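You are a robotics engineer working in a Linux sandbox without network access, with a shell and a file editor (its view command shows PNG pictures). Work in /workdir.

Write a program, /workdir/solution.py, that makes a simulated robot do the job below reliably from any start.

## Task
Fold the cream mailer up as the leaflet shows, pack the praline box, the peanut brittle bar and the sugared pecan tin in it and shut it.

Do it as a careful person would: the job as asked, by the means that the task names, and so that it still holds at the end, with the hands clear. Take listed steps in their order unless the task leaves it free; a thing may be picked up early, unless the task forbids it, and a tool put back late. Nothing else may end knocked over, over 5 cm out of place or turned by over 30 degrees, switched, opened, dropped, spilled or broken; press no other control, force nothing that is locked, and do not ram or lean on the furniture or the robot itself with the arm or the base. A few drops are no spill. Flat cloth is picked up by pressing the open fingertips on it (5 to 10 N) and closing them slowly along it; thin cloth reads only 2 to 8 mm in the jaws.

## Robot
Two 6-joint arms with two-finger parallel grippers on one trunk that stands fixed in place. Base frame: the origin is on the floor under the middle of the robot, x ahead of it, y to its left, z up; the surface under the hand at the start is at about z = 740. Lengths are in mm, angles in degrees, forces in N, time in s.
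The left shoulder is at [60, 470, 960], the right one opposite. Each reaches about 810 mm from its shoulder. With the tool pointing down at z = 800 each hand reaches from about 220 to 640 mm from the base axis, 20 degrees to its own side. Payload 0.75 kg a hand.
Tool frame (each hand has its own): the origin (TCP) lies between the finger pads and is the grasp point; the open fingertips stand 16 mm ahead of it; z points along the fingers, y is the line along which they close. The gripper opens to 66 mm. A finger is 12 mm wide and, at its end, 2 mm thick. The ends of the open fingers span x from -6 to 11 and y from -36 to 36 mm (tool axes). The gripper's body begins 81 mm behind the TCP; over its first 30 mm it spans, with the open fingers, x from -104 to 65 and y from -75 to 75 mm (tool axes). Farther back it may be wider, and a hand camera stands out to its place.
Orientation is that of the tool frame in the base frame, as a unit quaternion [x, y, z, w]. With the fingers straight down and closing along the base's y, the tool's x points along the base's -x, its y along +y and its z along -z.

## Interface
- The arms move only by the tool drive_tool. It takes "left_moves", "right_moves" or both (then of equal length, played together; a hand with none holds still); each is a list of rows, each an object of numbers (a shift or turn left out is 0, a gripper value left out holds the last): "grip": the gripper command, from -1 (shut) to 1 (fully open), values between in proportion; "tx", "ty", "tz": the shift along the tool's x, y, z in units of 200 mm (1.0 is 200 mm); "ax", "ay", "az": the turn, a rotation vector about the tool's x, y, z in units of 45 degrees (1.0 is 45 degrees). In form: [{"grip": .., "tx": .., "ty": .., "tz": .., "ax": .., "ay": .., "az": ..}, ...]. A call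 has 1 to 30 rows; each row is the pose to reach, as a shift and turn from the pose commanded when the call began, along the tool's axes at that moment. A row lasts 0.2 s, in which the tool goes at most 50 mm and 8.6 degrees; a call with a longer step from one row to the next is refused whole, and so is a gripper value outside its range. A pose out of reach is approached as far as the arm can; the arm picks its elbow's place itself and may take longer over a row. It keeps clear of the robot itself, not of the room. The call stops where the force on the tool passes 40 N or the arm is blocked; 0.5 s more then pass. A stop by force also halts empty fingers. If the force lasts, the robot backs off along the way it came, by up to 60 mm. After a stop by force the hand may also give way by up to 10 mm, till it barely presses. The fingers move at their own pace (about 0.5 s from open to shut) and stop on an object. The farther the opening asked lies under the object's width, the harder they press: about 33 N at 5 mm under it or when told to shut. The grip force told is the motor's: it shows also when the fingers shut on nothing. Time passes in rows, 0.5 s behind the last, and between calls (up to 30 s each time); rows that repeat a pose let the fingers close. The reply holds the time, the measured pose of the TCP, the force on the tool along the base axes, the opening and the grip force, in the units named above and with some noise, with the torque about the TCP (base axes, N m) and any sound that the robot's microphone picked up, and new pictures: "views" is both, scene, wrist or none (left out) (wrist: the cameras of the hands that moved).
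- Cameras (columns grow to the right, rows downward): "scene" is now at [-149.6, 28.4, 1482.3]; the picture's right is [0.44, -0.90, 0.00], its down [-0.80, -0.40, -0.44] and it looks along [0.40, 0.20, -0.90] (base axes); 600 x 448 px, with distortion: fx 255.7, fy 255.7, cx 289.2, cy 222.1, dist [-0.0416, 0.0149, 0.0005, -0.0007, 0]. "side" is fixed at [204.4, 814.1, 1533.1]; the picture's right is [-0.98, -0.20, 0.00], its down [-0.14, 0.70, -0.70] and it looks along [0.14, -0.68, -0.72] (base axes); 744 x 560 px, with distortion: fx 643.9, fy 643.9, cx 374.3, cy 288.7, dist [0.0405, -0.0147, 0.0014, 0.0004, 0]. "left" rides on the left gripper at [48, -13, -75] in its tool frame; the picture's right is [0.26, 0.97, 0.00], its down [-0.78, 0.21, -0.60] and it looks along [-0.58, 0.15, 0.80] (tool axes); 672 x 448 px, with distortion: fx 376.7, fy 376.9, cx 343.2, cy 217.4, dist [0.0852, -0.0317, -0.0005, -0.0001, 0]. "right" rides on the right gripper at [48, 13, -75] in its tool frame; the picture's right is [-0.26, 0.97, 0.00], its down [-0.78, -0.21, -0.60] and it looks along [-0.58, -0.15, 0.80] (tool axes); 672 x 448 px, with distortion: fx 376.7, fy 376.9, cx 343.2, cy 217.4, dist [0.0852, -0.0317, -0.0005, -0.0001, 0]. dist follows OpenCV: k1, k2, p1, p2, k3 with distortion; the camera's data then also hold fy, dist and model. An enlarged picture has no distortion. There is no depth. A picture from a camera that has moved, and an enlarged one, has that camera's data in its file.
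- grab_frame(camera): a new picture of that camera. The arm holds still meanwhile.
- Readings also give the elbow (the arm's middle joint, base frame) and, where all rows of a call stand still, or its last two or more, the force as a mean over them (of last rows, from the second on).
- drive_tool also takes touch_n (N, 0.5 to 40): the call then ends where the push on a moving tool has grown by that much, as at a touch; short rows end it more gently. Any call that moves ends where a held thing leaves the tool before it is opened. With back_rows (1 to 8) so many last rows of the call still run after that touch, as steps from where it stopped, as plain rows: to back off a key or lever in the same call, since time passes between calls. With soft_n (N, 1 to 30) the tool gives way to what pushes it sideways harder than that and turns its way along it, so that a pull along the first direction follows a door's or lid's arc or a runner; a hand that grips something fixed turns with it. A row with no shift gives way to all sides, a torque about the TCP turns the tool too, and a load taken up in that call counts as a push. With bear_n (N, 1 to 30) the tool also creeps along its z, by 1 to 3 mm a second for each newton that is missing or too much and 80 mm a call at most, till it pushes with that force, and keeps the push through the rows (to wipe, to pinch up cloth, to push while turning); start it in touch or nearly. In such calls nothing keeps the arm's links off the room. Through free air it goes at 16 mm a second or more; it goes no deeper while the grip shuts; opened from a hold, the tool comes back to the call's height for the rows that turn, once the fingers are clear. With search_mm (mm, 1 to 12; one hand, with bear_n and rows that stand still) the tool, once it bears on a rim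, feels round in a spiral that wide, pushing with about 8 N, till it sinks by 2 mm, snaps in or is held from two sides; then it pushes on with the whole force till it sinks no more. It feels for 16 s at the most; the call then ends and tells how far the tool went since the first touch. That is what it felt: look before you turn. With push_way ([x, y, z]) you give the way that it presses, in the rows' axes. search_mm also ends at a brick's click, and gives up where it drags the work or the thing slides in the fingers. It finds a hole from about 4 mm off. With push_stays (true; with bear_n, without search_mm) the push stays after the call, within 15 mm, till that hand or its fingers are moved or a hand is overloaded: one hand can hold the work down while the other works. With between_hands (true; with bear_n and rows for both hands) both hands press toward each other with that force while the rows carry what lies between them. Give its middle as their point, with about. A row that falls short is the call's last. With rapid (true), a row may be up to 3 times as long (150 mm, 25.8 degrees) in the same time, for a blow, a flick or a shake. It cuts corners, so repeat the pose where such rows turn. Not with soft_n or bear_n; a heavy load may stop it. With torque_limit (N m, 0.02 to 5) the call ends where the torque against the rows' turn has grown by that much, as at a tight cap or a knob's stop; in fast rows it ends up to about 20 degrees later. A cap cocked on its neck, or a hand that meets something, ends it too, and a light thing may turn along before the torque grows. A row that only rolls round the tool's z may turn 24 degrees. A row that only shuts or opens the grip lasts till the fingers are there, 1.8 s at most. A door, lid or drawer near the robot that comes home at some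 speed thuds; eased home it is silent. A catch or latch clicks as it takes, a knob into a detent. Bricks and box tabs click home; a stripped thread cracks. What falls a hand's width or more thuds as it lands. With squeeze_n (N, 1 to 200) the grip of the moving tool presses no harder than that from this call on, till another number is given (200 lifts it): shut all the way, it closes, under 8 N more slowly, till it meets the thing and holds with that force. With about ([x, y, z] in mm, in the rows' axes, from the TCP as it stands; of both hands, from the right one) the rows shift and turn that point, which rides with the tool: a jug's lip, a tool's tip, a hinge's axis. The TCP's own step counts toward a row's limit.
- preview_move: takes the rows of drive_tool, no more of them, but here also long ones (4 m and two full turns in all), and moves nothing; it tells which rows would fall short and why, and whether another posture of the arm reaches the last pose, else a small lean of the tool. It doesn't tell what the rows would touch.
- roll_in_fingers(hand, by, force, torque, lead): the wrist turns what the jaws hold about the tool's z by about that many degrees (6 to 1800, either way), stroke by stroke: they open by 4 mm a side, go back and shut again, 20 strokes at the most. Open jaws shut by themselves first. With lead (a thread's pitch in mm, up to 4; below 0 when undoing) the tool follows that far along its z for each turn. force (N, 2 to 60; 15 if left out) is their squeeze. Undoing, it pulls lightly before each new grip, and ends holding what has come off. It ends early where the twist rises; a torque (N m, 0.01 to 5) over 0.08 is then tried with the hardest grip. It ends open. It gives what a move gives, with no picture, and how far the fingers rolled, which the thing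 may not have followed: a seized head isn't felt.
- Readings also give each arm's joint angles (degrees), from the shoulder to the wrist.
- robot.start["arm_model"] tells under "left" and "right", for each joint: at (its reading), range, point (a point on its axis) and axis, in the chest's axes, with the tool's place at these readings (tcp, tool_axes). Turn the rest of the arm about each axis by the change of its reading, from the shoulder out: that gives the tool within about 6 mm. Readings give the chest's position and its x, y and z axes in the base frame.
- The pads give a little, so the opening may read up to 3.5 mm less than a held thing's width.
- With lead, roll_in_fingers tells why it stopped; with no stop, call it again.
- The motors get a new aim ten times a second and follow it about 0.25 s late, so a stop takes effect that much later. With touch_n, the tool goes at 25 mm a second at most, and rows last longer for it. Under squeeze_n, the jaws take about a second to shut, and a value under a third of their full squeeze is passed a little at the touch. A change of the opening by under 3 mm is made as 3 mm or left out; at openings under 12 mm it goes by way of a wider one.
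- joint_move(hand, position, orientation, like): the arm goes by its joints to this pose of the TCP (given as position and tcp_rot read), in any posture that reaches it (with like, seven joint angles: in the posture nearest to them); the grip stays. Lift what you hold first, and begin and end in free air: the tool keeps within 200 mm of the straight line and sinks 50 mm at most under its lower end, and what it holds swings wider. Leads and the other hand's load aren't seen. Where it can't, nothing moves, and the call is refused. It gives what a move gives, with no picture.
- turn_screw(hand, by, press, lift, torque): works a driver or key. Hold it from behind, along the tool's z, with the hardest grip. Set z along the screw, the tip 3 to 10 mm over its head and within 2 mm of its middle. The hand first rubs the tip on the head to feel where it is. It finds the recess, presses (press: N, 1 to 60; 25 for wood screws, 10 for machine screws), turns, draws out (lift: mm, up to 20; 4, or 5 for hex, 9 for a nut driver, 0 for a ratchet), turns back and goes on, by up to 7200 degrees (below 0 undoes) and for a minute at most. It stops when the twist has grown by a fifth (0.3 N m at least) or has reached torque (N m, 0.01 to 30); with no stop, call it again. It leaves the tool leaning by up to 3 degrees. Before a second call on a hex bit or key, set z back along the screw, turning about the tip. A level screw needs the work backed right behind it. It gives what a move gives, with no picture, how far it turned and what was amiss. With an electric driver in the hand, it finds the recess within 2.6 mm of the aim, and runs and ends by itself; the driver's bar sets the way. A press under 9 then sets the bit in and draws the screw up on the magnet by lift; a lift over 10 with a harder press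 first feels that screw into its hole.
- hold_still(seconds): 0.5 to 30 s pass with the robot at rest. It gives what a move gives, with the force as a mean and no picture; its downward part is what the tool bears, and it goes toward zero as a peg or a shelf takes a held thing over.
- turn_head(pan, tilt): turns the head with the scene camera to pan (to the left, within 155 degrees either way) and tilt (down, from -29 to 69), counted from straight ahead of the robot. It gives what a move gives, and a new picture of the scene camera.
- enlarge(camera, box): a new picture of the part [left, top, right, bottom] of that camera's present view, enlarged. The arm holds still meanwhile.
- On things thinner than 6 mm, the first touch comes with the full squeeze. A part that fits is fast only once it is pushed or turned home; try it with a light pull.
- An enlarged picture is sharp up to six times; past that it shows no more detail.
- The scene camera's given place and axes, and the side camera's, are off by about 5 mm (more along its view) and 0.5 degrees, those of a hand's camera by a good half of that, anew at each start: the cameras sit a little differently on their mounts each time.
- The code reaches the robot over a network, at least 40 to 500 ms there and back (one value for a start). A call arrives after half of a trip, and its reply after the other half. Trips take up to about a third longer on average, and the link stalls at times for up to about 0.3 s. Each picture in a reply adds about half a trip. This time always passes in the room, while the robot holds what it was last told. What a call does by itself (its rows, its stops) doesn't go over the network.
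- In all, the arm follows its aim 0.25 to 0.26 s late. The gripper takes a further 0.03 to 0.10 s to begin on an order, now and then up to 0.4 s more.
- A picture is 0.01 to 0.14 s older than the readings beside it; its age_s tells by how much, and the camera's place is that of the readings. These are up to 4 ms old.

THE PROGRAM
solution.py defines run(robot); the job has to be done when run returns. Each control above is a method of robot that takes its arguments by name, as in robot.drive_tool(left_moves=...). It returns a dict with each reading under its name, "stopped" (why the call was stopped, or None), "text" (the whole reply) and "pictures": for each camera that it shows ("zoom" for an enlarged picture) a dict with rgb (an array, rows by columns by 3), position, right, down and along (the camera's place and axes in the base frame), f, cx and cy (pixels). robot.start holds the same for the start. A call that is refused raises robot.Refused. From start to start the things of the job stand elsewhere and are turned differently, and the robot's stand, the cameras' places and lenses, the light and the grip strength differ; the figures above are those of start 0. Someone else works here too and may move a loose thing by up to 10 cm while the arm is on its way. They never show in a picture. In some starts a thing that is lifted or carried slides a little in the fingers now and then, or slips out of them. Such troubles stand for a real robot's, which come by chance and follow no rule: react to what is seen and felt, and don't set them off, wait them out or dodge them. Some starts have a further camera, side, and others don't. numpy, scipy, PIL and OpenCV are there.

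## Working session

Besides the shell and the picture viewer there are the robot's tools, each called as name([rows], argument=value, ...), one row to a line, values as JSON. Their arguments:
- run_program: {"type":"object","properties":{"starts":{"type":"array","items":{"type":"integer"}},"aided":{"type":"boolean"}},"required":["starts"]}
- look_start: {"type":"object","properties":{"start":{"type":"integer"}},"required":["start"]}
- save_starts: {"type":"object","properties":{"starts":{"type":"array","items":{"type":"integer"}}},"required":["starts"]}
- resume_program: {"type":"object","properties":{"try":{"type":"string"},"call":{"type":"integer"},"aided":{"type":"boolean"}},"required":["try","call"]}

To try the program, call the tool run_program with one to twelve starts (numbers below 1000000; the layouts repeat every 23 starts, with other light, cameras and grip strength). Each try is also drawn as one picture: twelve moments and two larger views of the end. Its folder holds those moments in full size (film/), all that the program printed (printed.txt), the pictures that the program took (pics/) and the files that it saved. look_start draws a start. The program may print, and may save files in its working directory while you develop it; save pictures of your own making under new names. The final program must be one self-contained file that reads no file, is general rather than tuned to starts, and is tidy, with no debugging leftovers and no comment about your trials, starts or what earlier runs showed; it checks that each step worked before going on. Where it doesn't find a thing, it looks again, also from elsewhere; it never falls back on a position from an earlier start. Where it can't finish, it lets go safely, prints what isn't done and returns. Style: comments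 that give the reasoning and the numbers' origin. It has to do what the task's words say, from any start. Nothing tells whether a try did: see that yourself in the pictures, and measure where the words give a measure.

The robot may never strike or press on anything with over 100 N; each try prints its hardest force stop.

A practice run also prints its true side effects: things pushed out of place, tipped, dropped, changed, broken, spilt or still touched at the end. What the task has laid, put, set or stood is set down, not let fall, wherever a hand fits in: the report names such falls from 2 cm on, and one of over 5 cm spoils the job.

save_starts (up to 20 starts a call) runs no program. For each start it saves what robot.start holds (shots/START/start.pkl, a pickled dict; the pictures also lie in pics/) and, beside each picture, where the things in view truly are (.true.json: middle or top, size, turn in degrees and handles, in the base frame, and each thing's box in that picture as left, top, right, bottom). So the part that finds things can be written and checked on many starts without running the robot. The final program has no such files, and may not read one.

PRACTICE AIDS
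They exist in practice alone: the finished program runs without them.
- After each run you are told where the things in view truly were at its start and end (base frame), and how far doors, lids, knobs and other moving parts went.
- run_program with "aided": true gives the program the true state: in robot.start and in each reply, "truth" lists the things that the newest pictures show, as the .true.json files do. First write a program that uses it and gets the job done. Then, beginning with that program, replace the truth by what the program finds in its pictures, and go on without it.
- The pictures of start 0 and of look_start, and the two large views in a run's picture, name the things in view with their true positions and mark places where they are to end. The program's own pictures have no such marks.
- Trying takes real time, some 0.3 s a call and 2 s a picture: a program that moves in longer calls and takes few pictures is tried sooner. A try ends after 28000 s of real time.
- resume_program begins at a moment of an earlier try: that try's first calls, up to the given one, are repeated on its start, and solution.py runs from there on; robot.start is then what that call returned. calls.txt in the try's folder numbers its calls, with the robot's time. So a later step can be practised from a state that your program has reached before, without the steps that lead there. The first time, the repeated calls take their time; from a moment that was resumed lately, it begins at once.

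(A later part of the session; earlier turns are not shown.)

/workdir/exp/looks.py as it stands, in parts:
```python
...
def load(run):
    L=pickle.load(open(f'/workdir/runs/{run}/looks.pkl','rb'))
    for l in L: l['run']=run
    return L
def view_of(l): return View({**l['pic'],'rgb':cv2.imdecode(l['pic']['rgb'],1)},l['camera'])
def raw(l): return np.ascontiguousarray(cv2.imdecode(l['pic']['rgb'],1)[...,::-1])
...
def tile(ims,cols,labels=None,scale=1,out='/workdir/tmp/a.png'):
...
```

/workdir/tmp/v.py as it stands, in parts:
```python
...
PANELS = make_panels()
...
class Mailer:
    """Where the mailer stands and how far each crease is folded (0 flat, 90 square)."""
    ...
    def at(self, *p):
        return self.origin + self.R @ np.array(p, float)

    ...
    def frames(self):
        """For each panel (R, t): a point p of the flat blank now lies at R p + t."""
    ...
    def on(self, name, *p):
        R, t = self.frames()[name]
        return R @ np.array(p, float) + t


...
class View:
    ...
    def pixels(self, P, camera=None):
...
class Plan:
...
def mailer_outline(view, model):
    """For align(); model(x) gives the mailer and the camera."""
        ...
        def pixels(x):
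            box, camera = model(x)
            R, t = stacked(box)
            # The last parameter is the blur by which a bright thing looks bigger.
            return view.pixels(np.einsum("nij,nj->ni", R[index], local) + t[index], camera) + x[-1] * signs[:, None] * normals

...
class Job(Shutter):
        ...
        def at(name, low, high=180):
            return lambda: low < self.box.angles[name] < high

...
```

View /workdir/tmp/a.png

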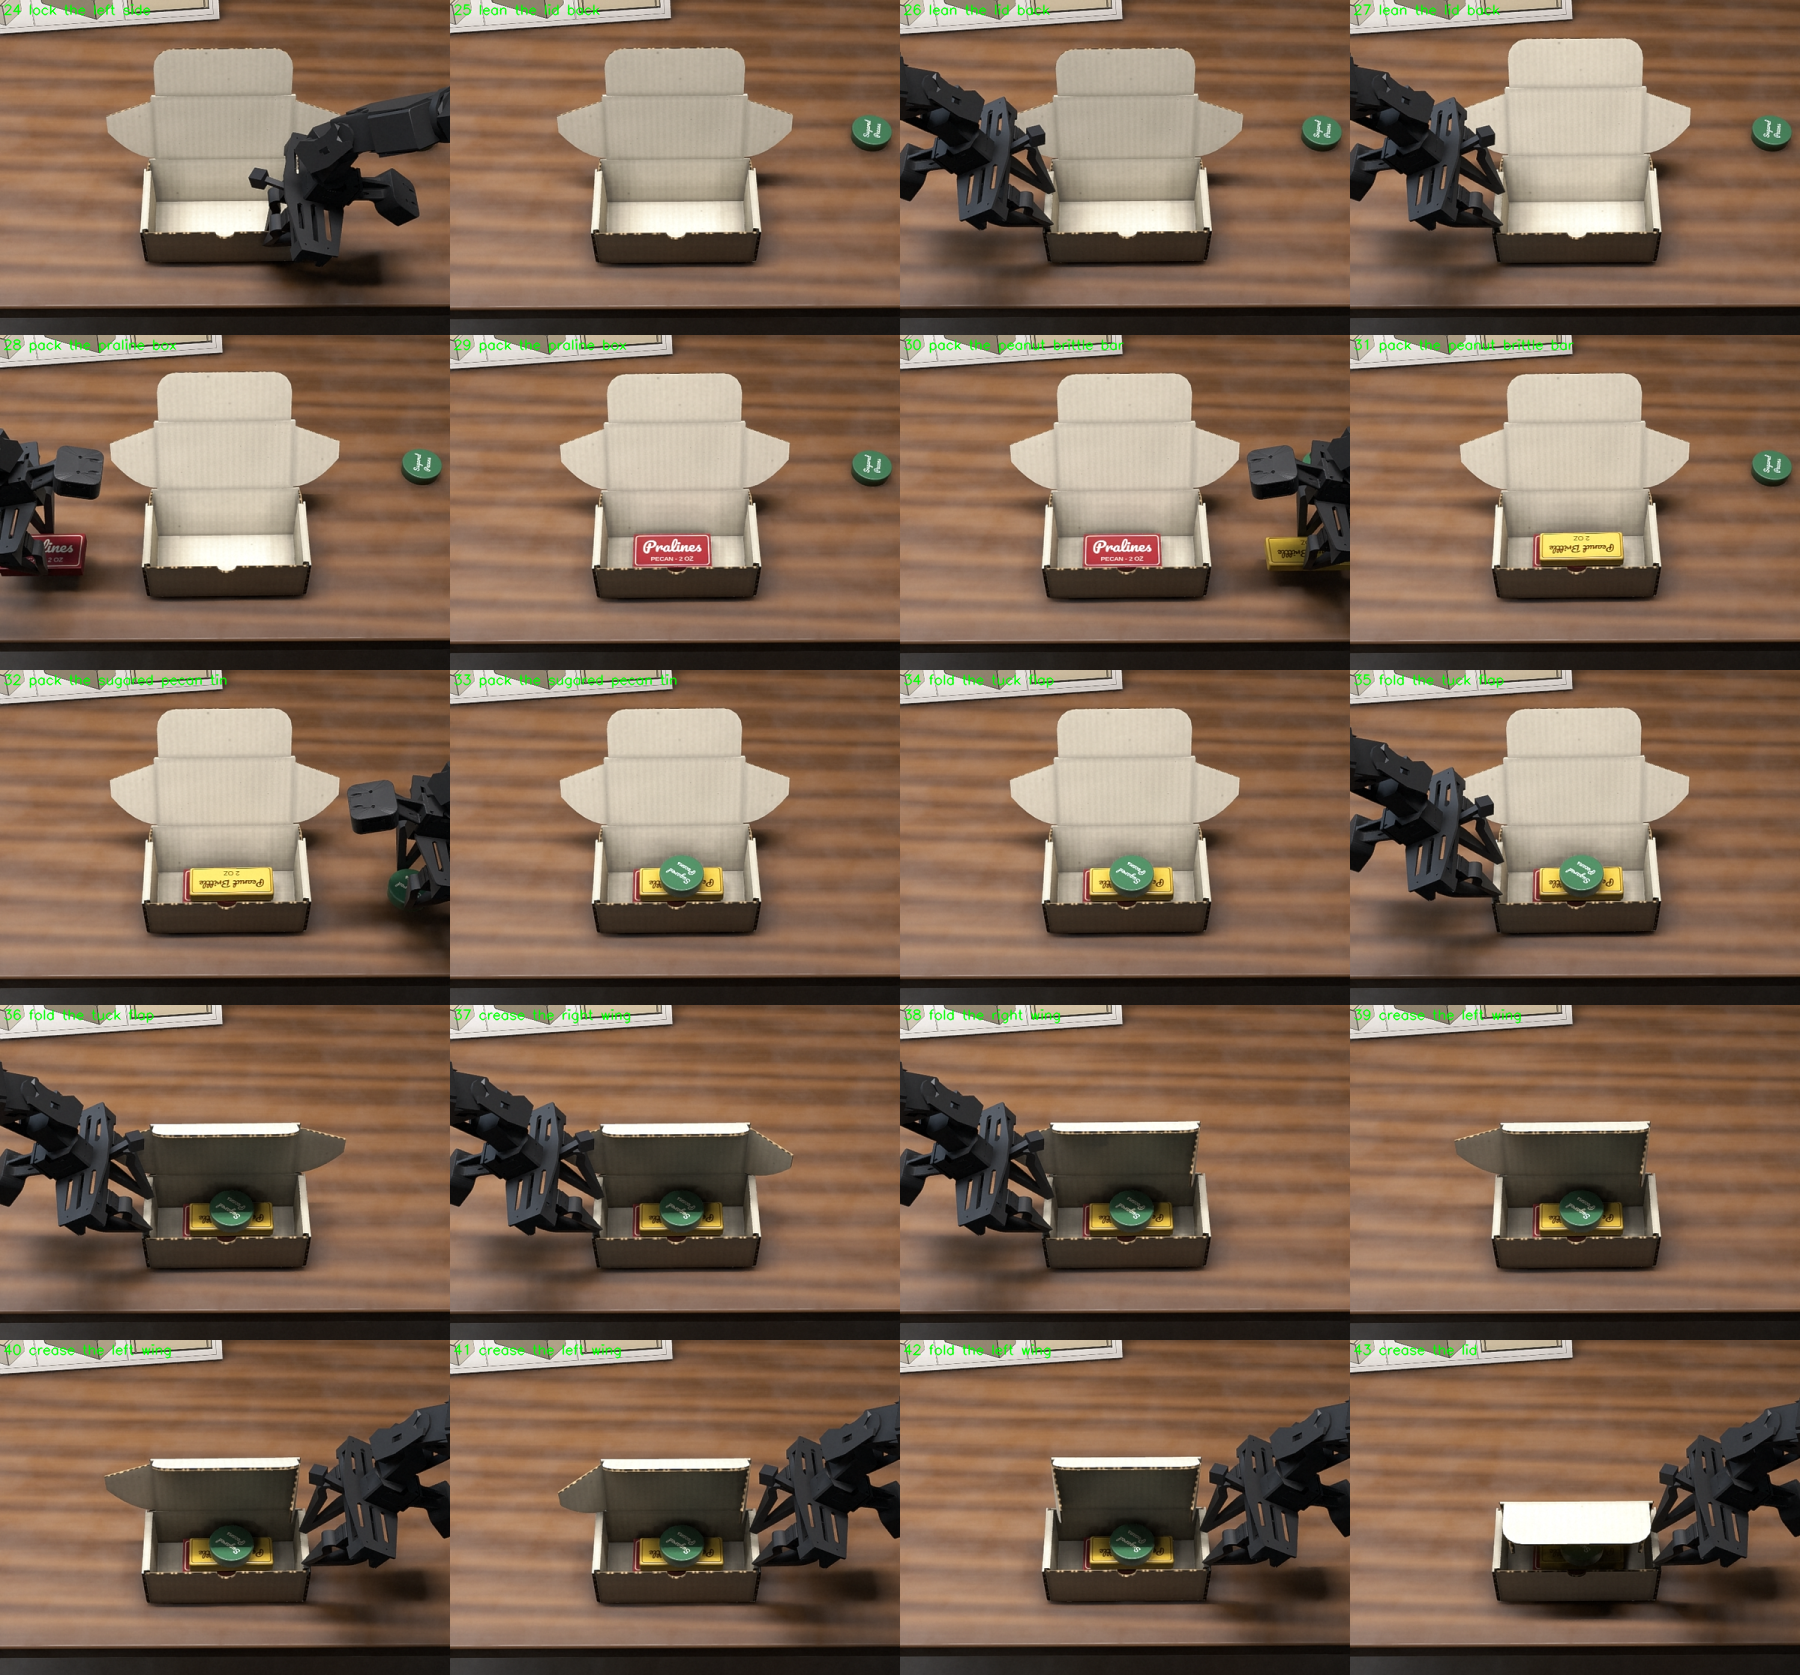

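```bash
cd /workdir; python - <<'E'
import sys; sys.path.insert(0,'exp')
from looks import *
ims=[];lab=[]
for run,ids in (('061_start8',(2,8,19,25,38,43,44,45)),('060_start4',(2,7,8,16,18,20)),('060_start0',(2,8)),('060_start15',(2,8)),('061_start22',(2,)),('061_start3',(2,))):
    L=load(run)
    for i in ids:
        ims.append(raw(L[i])); lab.append(f"{run} {i} {L[i]['step']}")
tile(ims,4,lab,.75)
E
```

```text
(no output)
```

View /workdir/tmp/a.png

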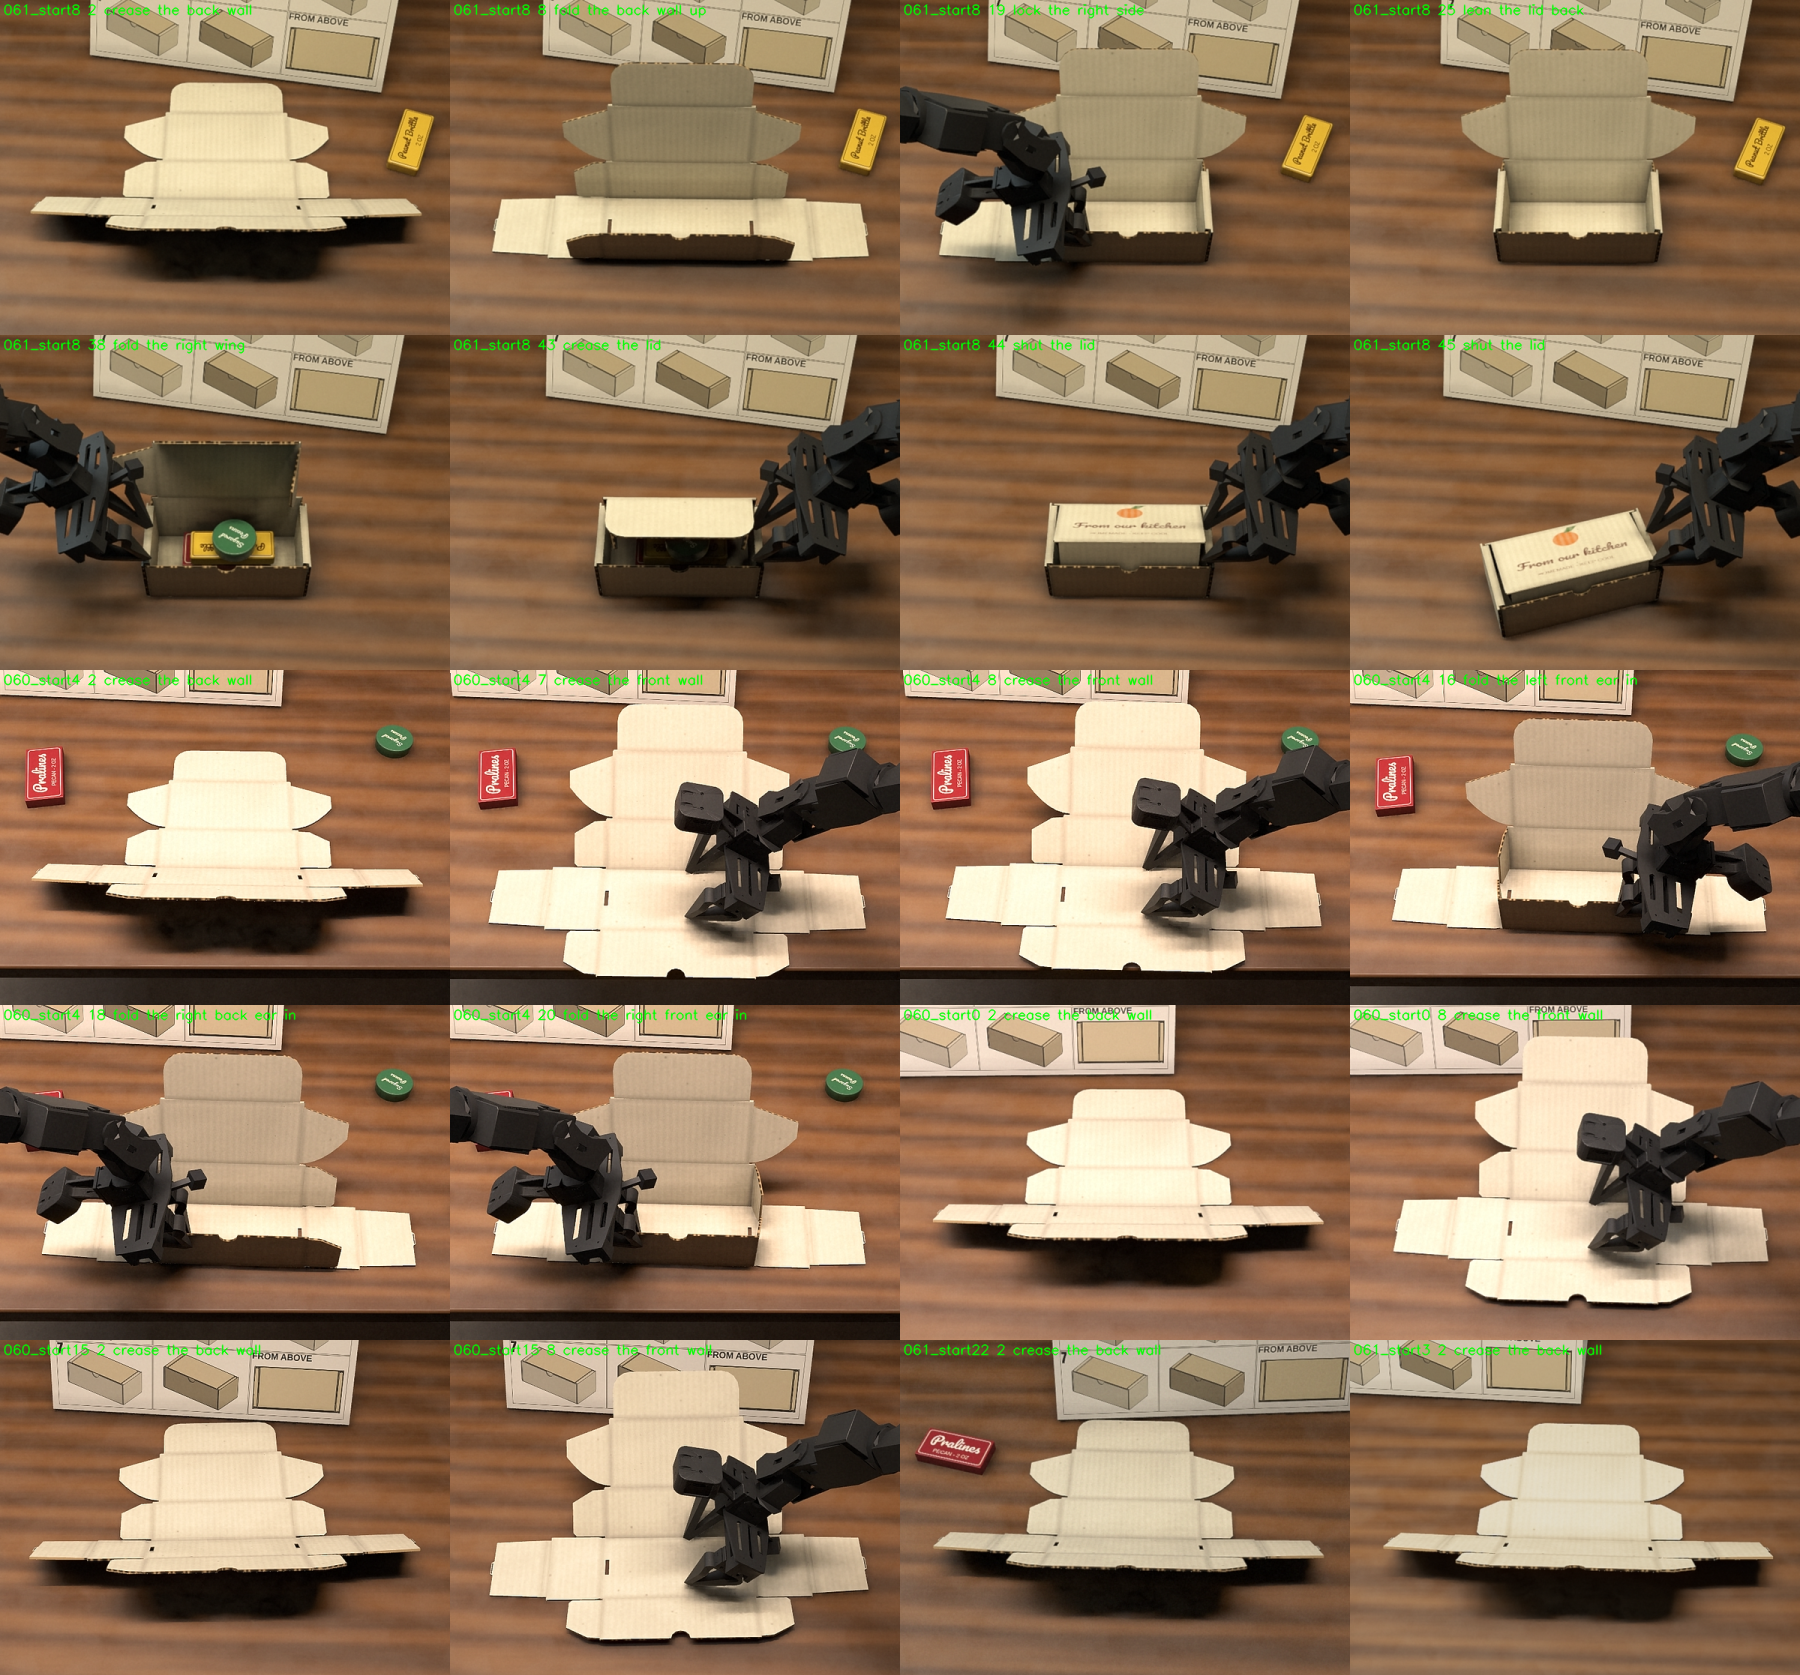

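```bash
cd /workdir; python - <<'E'
import sys; sys.path.insert(0,'exp')
from looks import *
ims=[];lab=[]
for run,ids in (('061_start13',(2,8,17,25,38,43)),('061_start8',(16,44))):
    L=load(run)
    for i in ids:
        im=raw(L[i]); v=view_of(L[i]); box=Mailer(*L[i]['true']); im[v.dark>0]=(90,0,0)
        im=cv2.resize(im,None,fx=2,fy=2,interpolation=cv2.INTER_CUBIC)
        px,n,s=mailer_outline(v,lambda x:(box,v.camera))([0])
        for p,k in zip(px([0]),s): cv2.circle(im,tuple(np.int32((p*2+.5)*16)),20,(0,0,255) if k else (0,200,0),-1,cv2.LINE_AA,4)
        ims.append(im[240:760,260:1160] if i!=25 else im[180:760,260:1160]); lab.append(f"{run} {i} {L[i]['step']}")
tile(ims,2,lab,.9)
E
```

```text
(no output)
```

View /workdir/tmp/a.png

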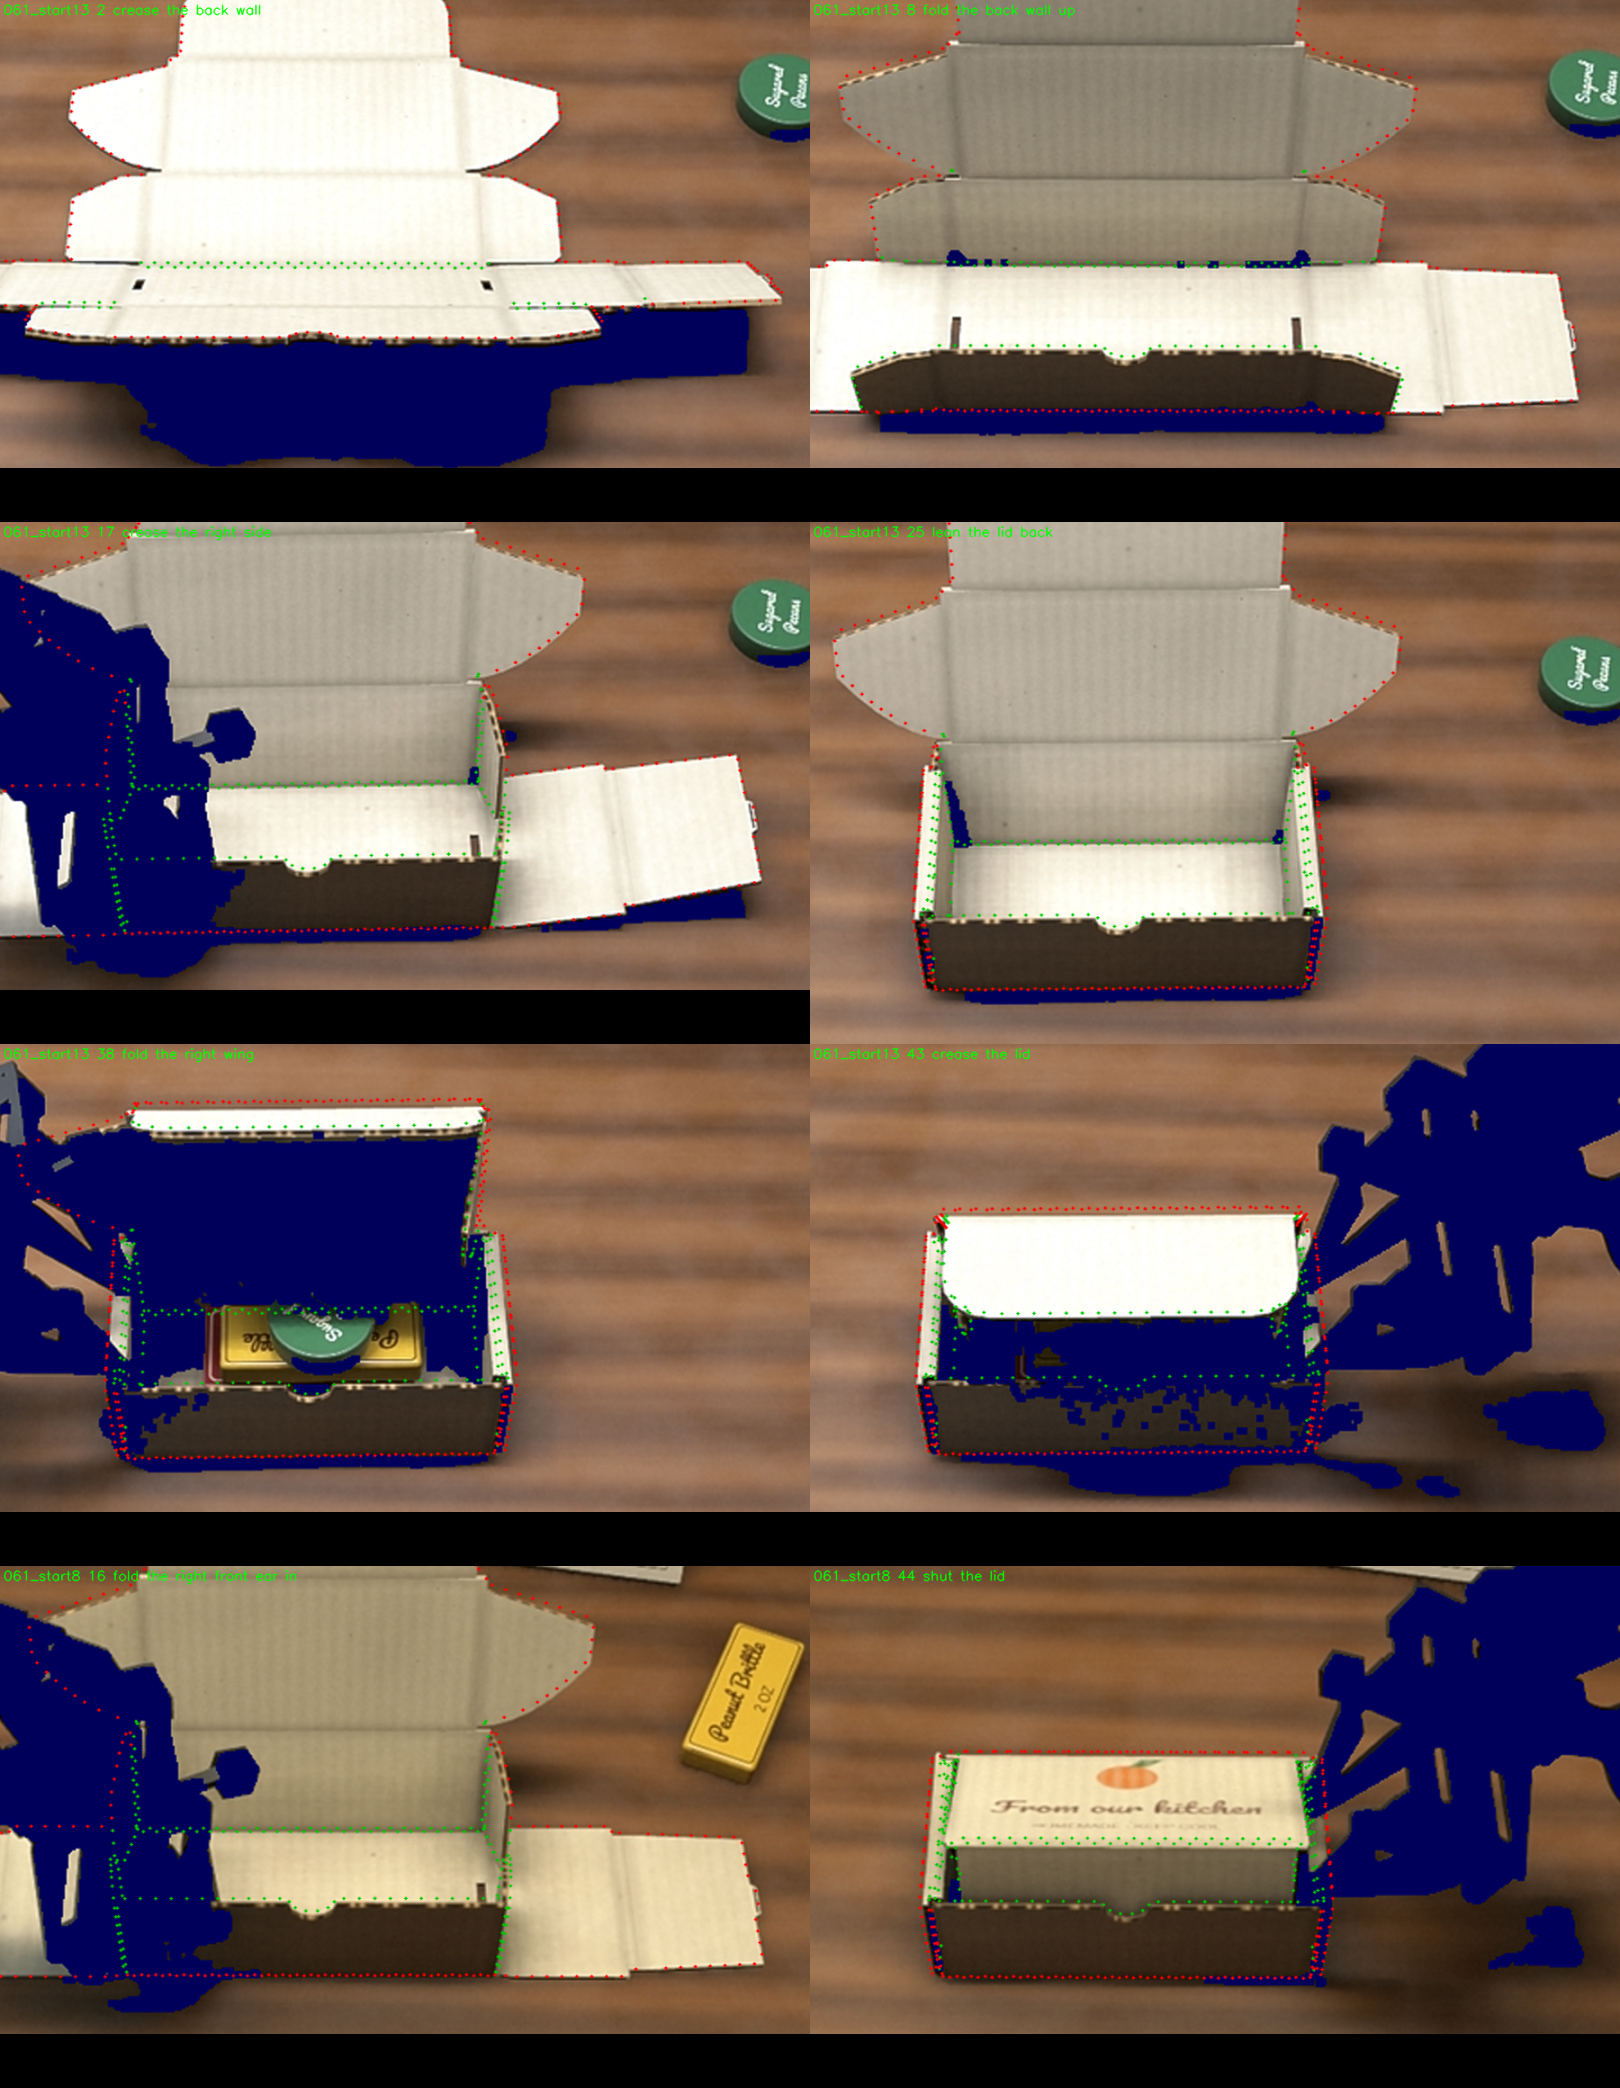

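```bash
cd /workdir; python - <<'E'
import sys; sys.path.insert(0,'exp')
from looks import *
L=load('061_start13'); ims=[]
def draw(i,c,w=60,k=7):
    l=L[i]; im=raw(l); v=view_of(l); box=Mailer(*l['true']); u=np.int32(v.pixels(box.on(*c)))-w//2
    im=cv2.resize(im[u[1]:u[1]+w,u[0]:u[0]+w],None,fx=k,fy=k,interpolation=cv2.INTER_NEAREST)
    F=box.frames()
    for n,P in PANELS.items():
        R,t=F[n]; z=3*((v.camera[1]-t)@R[:,2]>0)
        p=(v.pixels(np.c_[P[3],np.full(len(P[3]),z)]@R.T+t)-u+.5)*k
        cv2.polylines(im,[np.int32(p*16)],True,(0,0,255),1,cv2.LINE_AA,4)
    return im
for i,c in ((0,('front',100,-95,0)),(0,('right wing',120,160,0)),(8,('front',100,-95,0)),(8,('tuck',60,235,0)),(25,('right top',160,-30,0)),(25,('right top',160,35,0)),(38,('lid',75,180,0)),(43,('tuck',70,215,0))): ims.append(draw(i,c))
tile(ims,4)
for run in ('061_start13','061_start8','060_start4','060_start0','061_start22'):
    l=load(run)[1]; im=raw(l)[...,::-1].astype(float); v=view_of(l); b=Mailer(*l['true']); g=lambda p:im[tuple(np.int32(v.pixels(p))[::-1])]
    p,R,_=l['hands']['right']
    print(run,'card',g(b.at(-50,0,3)),'wood',g(b.at(-170,100,0)),'robot',g(p-110*R[:,2]),g(p-200*R[:,2]))
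E
```

```text
061_start13 card [255. 255. 244.] wood [138. 102.  79.] robot [22. 21. 23.] [63. 65. 69.]
061_start8 card [243. 227. 182.] wood [142. 100.  67.] robot [21. 20. 15.] [51. 51. 49.]
060_start4 card [255. 250. 219.] wood [172. 112.  73.] robot [29. 23. 21.] [74. 68. 67.]
060_start0 card [255. 234. 203.] wood [128.  87.  62.] robot [24. 21. 20.] [54. 51. 51.]
061_start22 card [226. 213. 182.] wood [114.  83.  62.] robot [15. 16. 15.] [20. 17. 14.]
```

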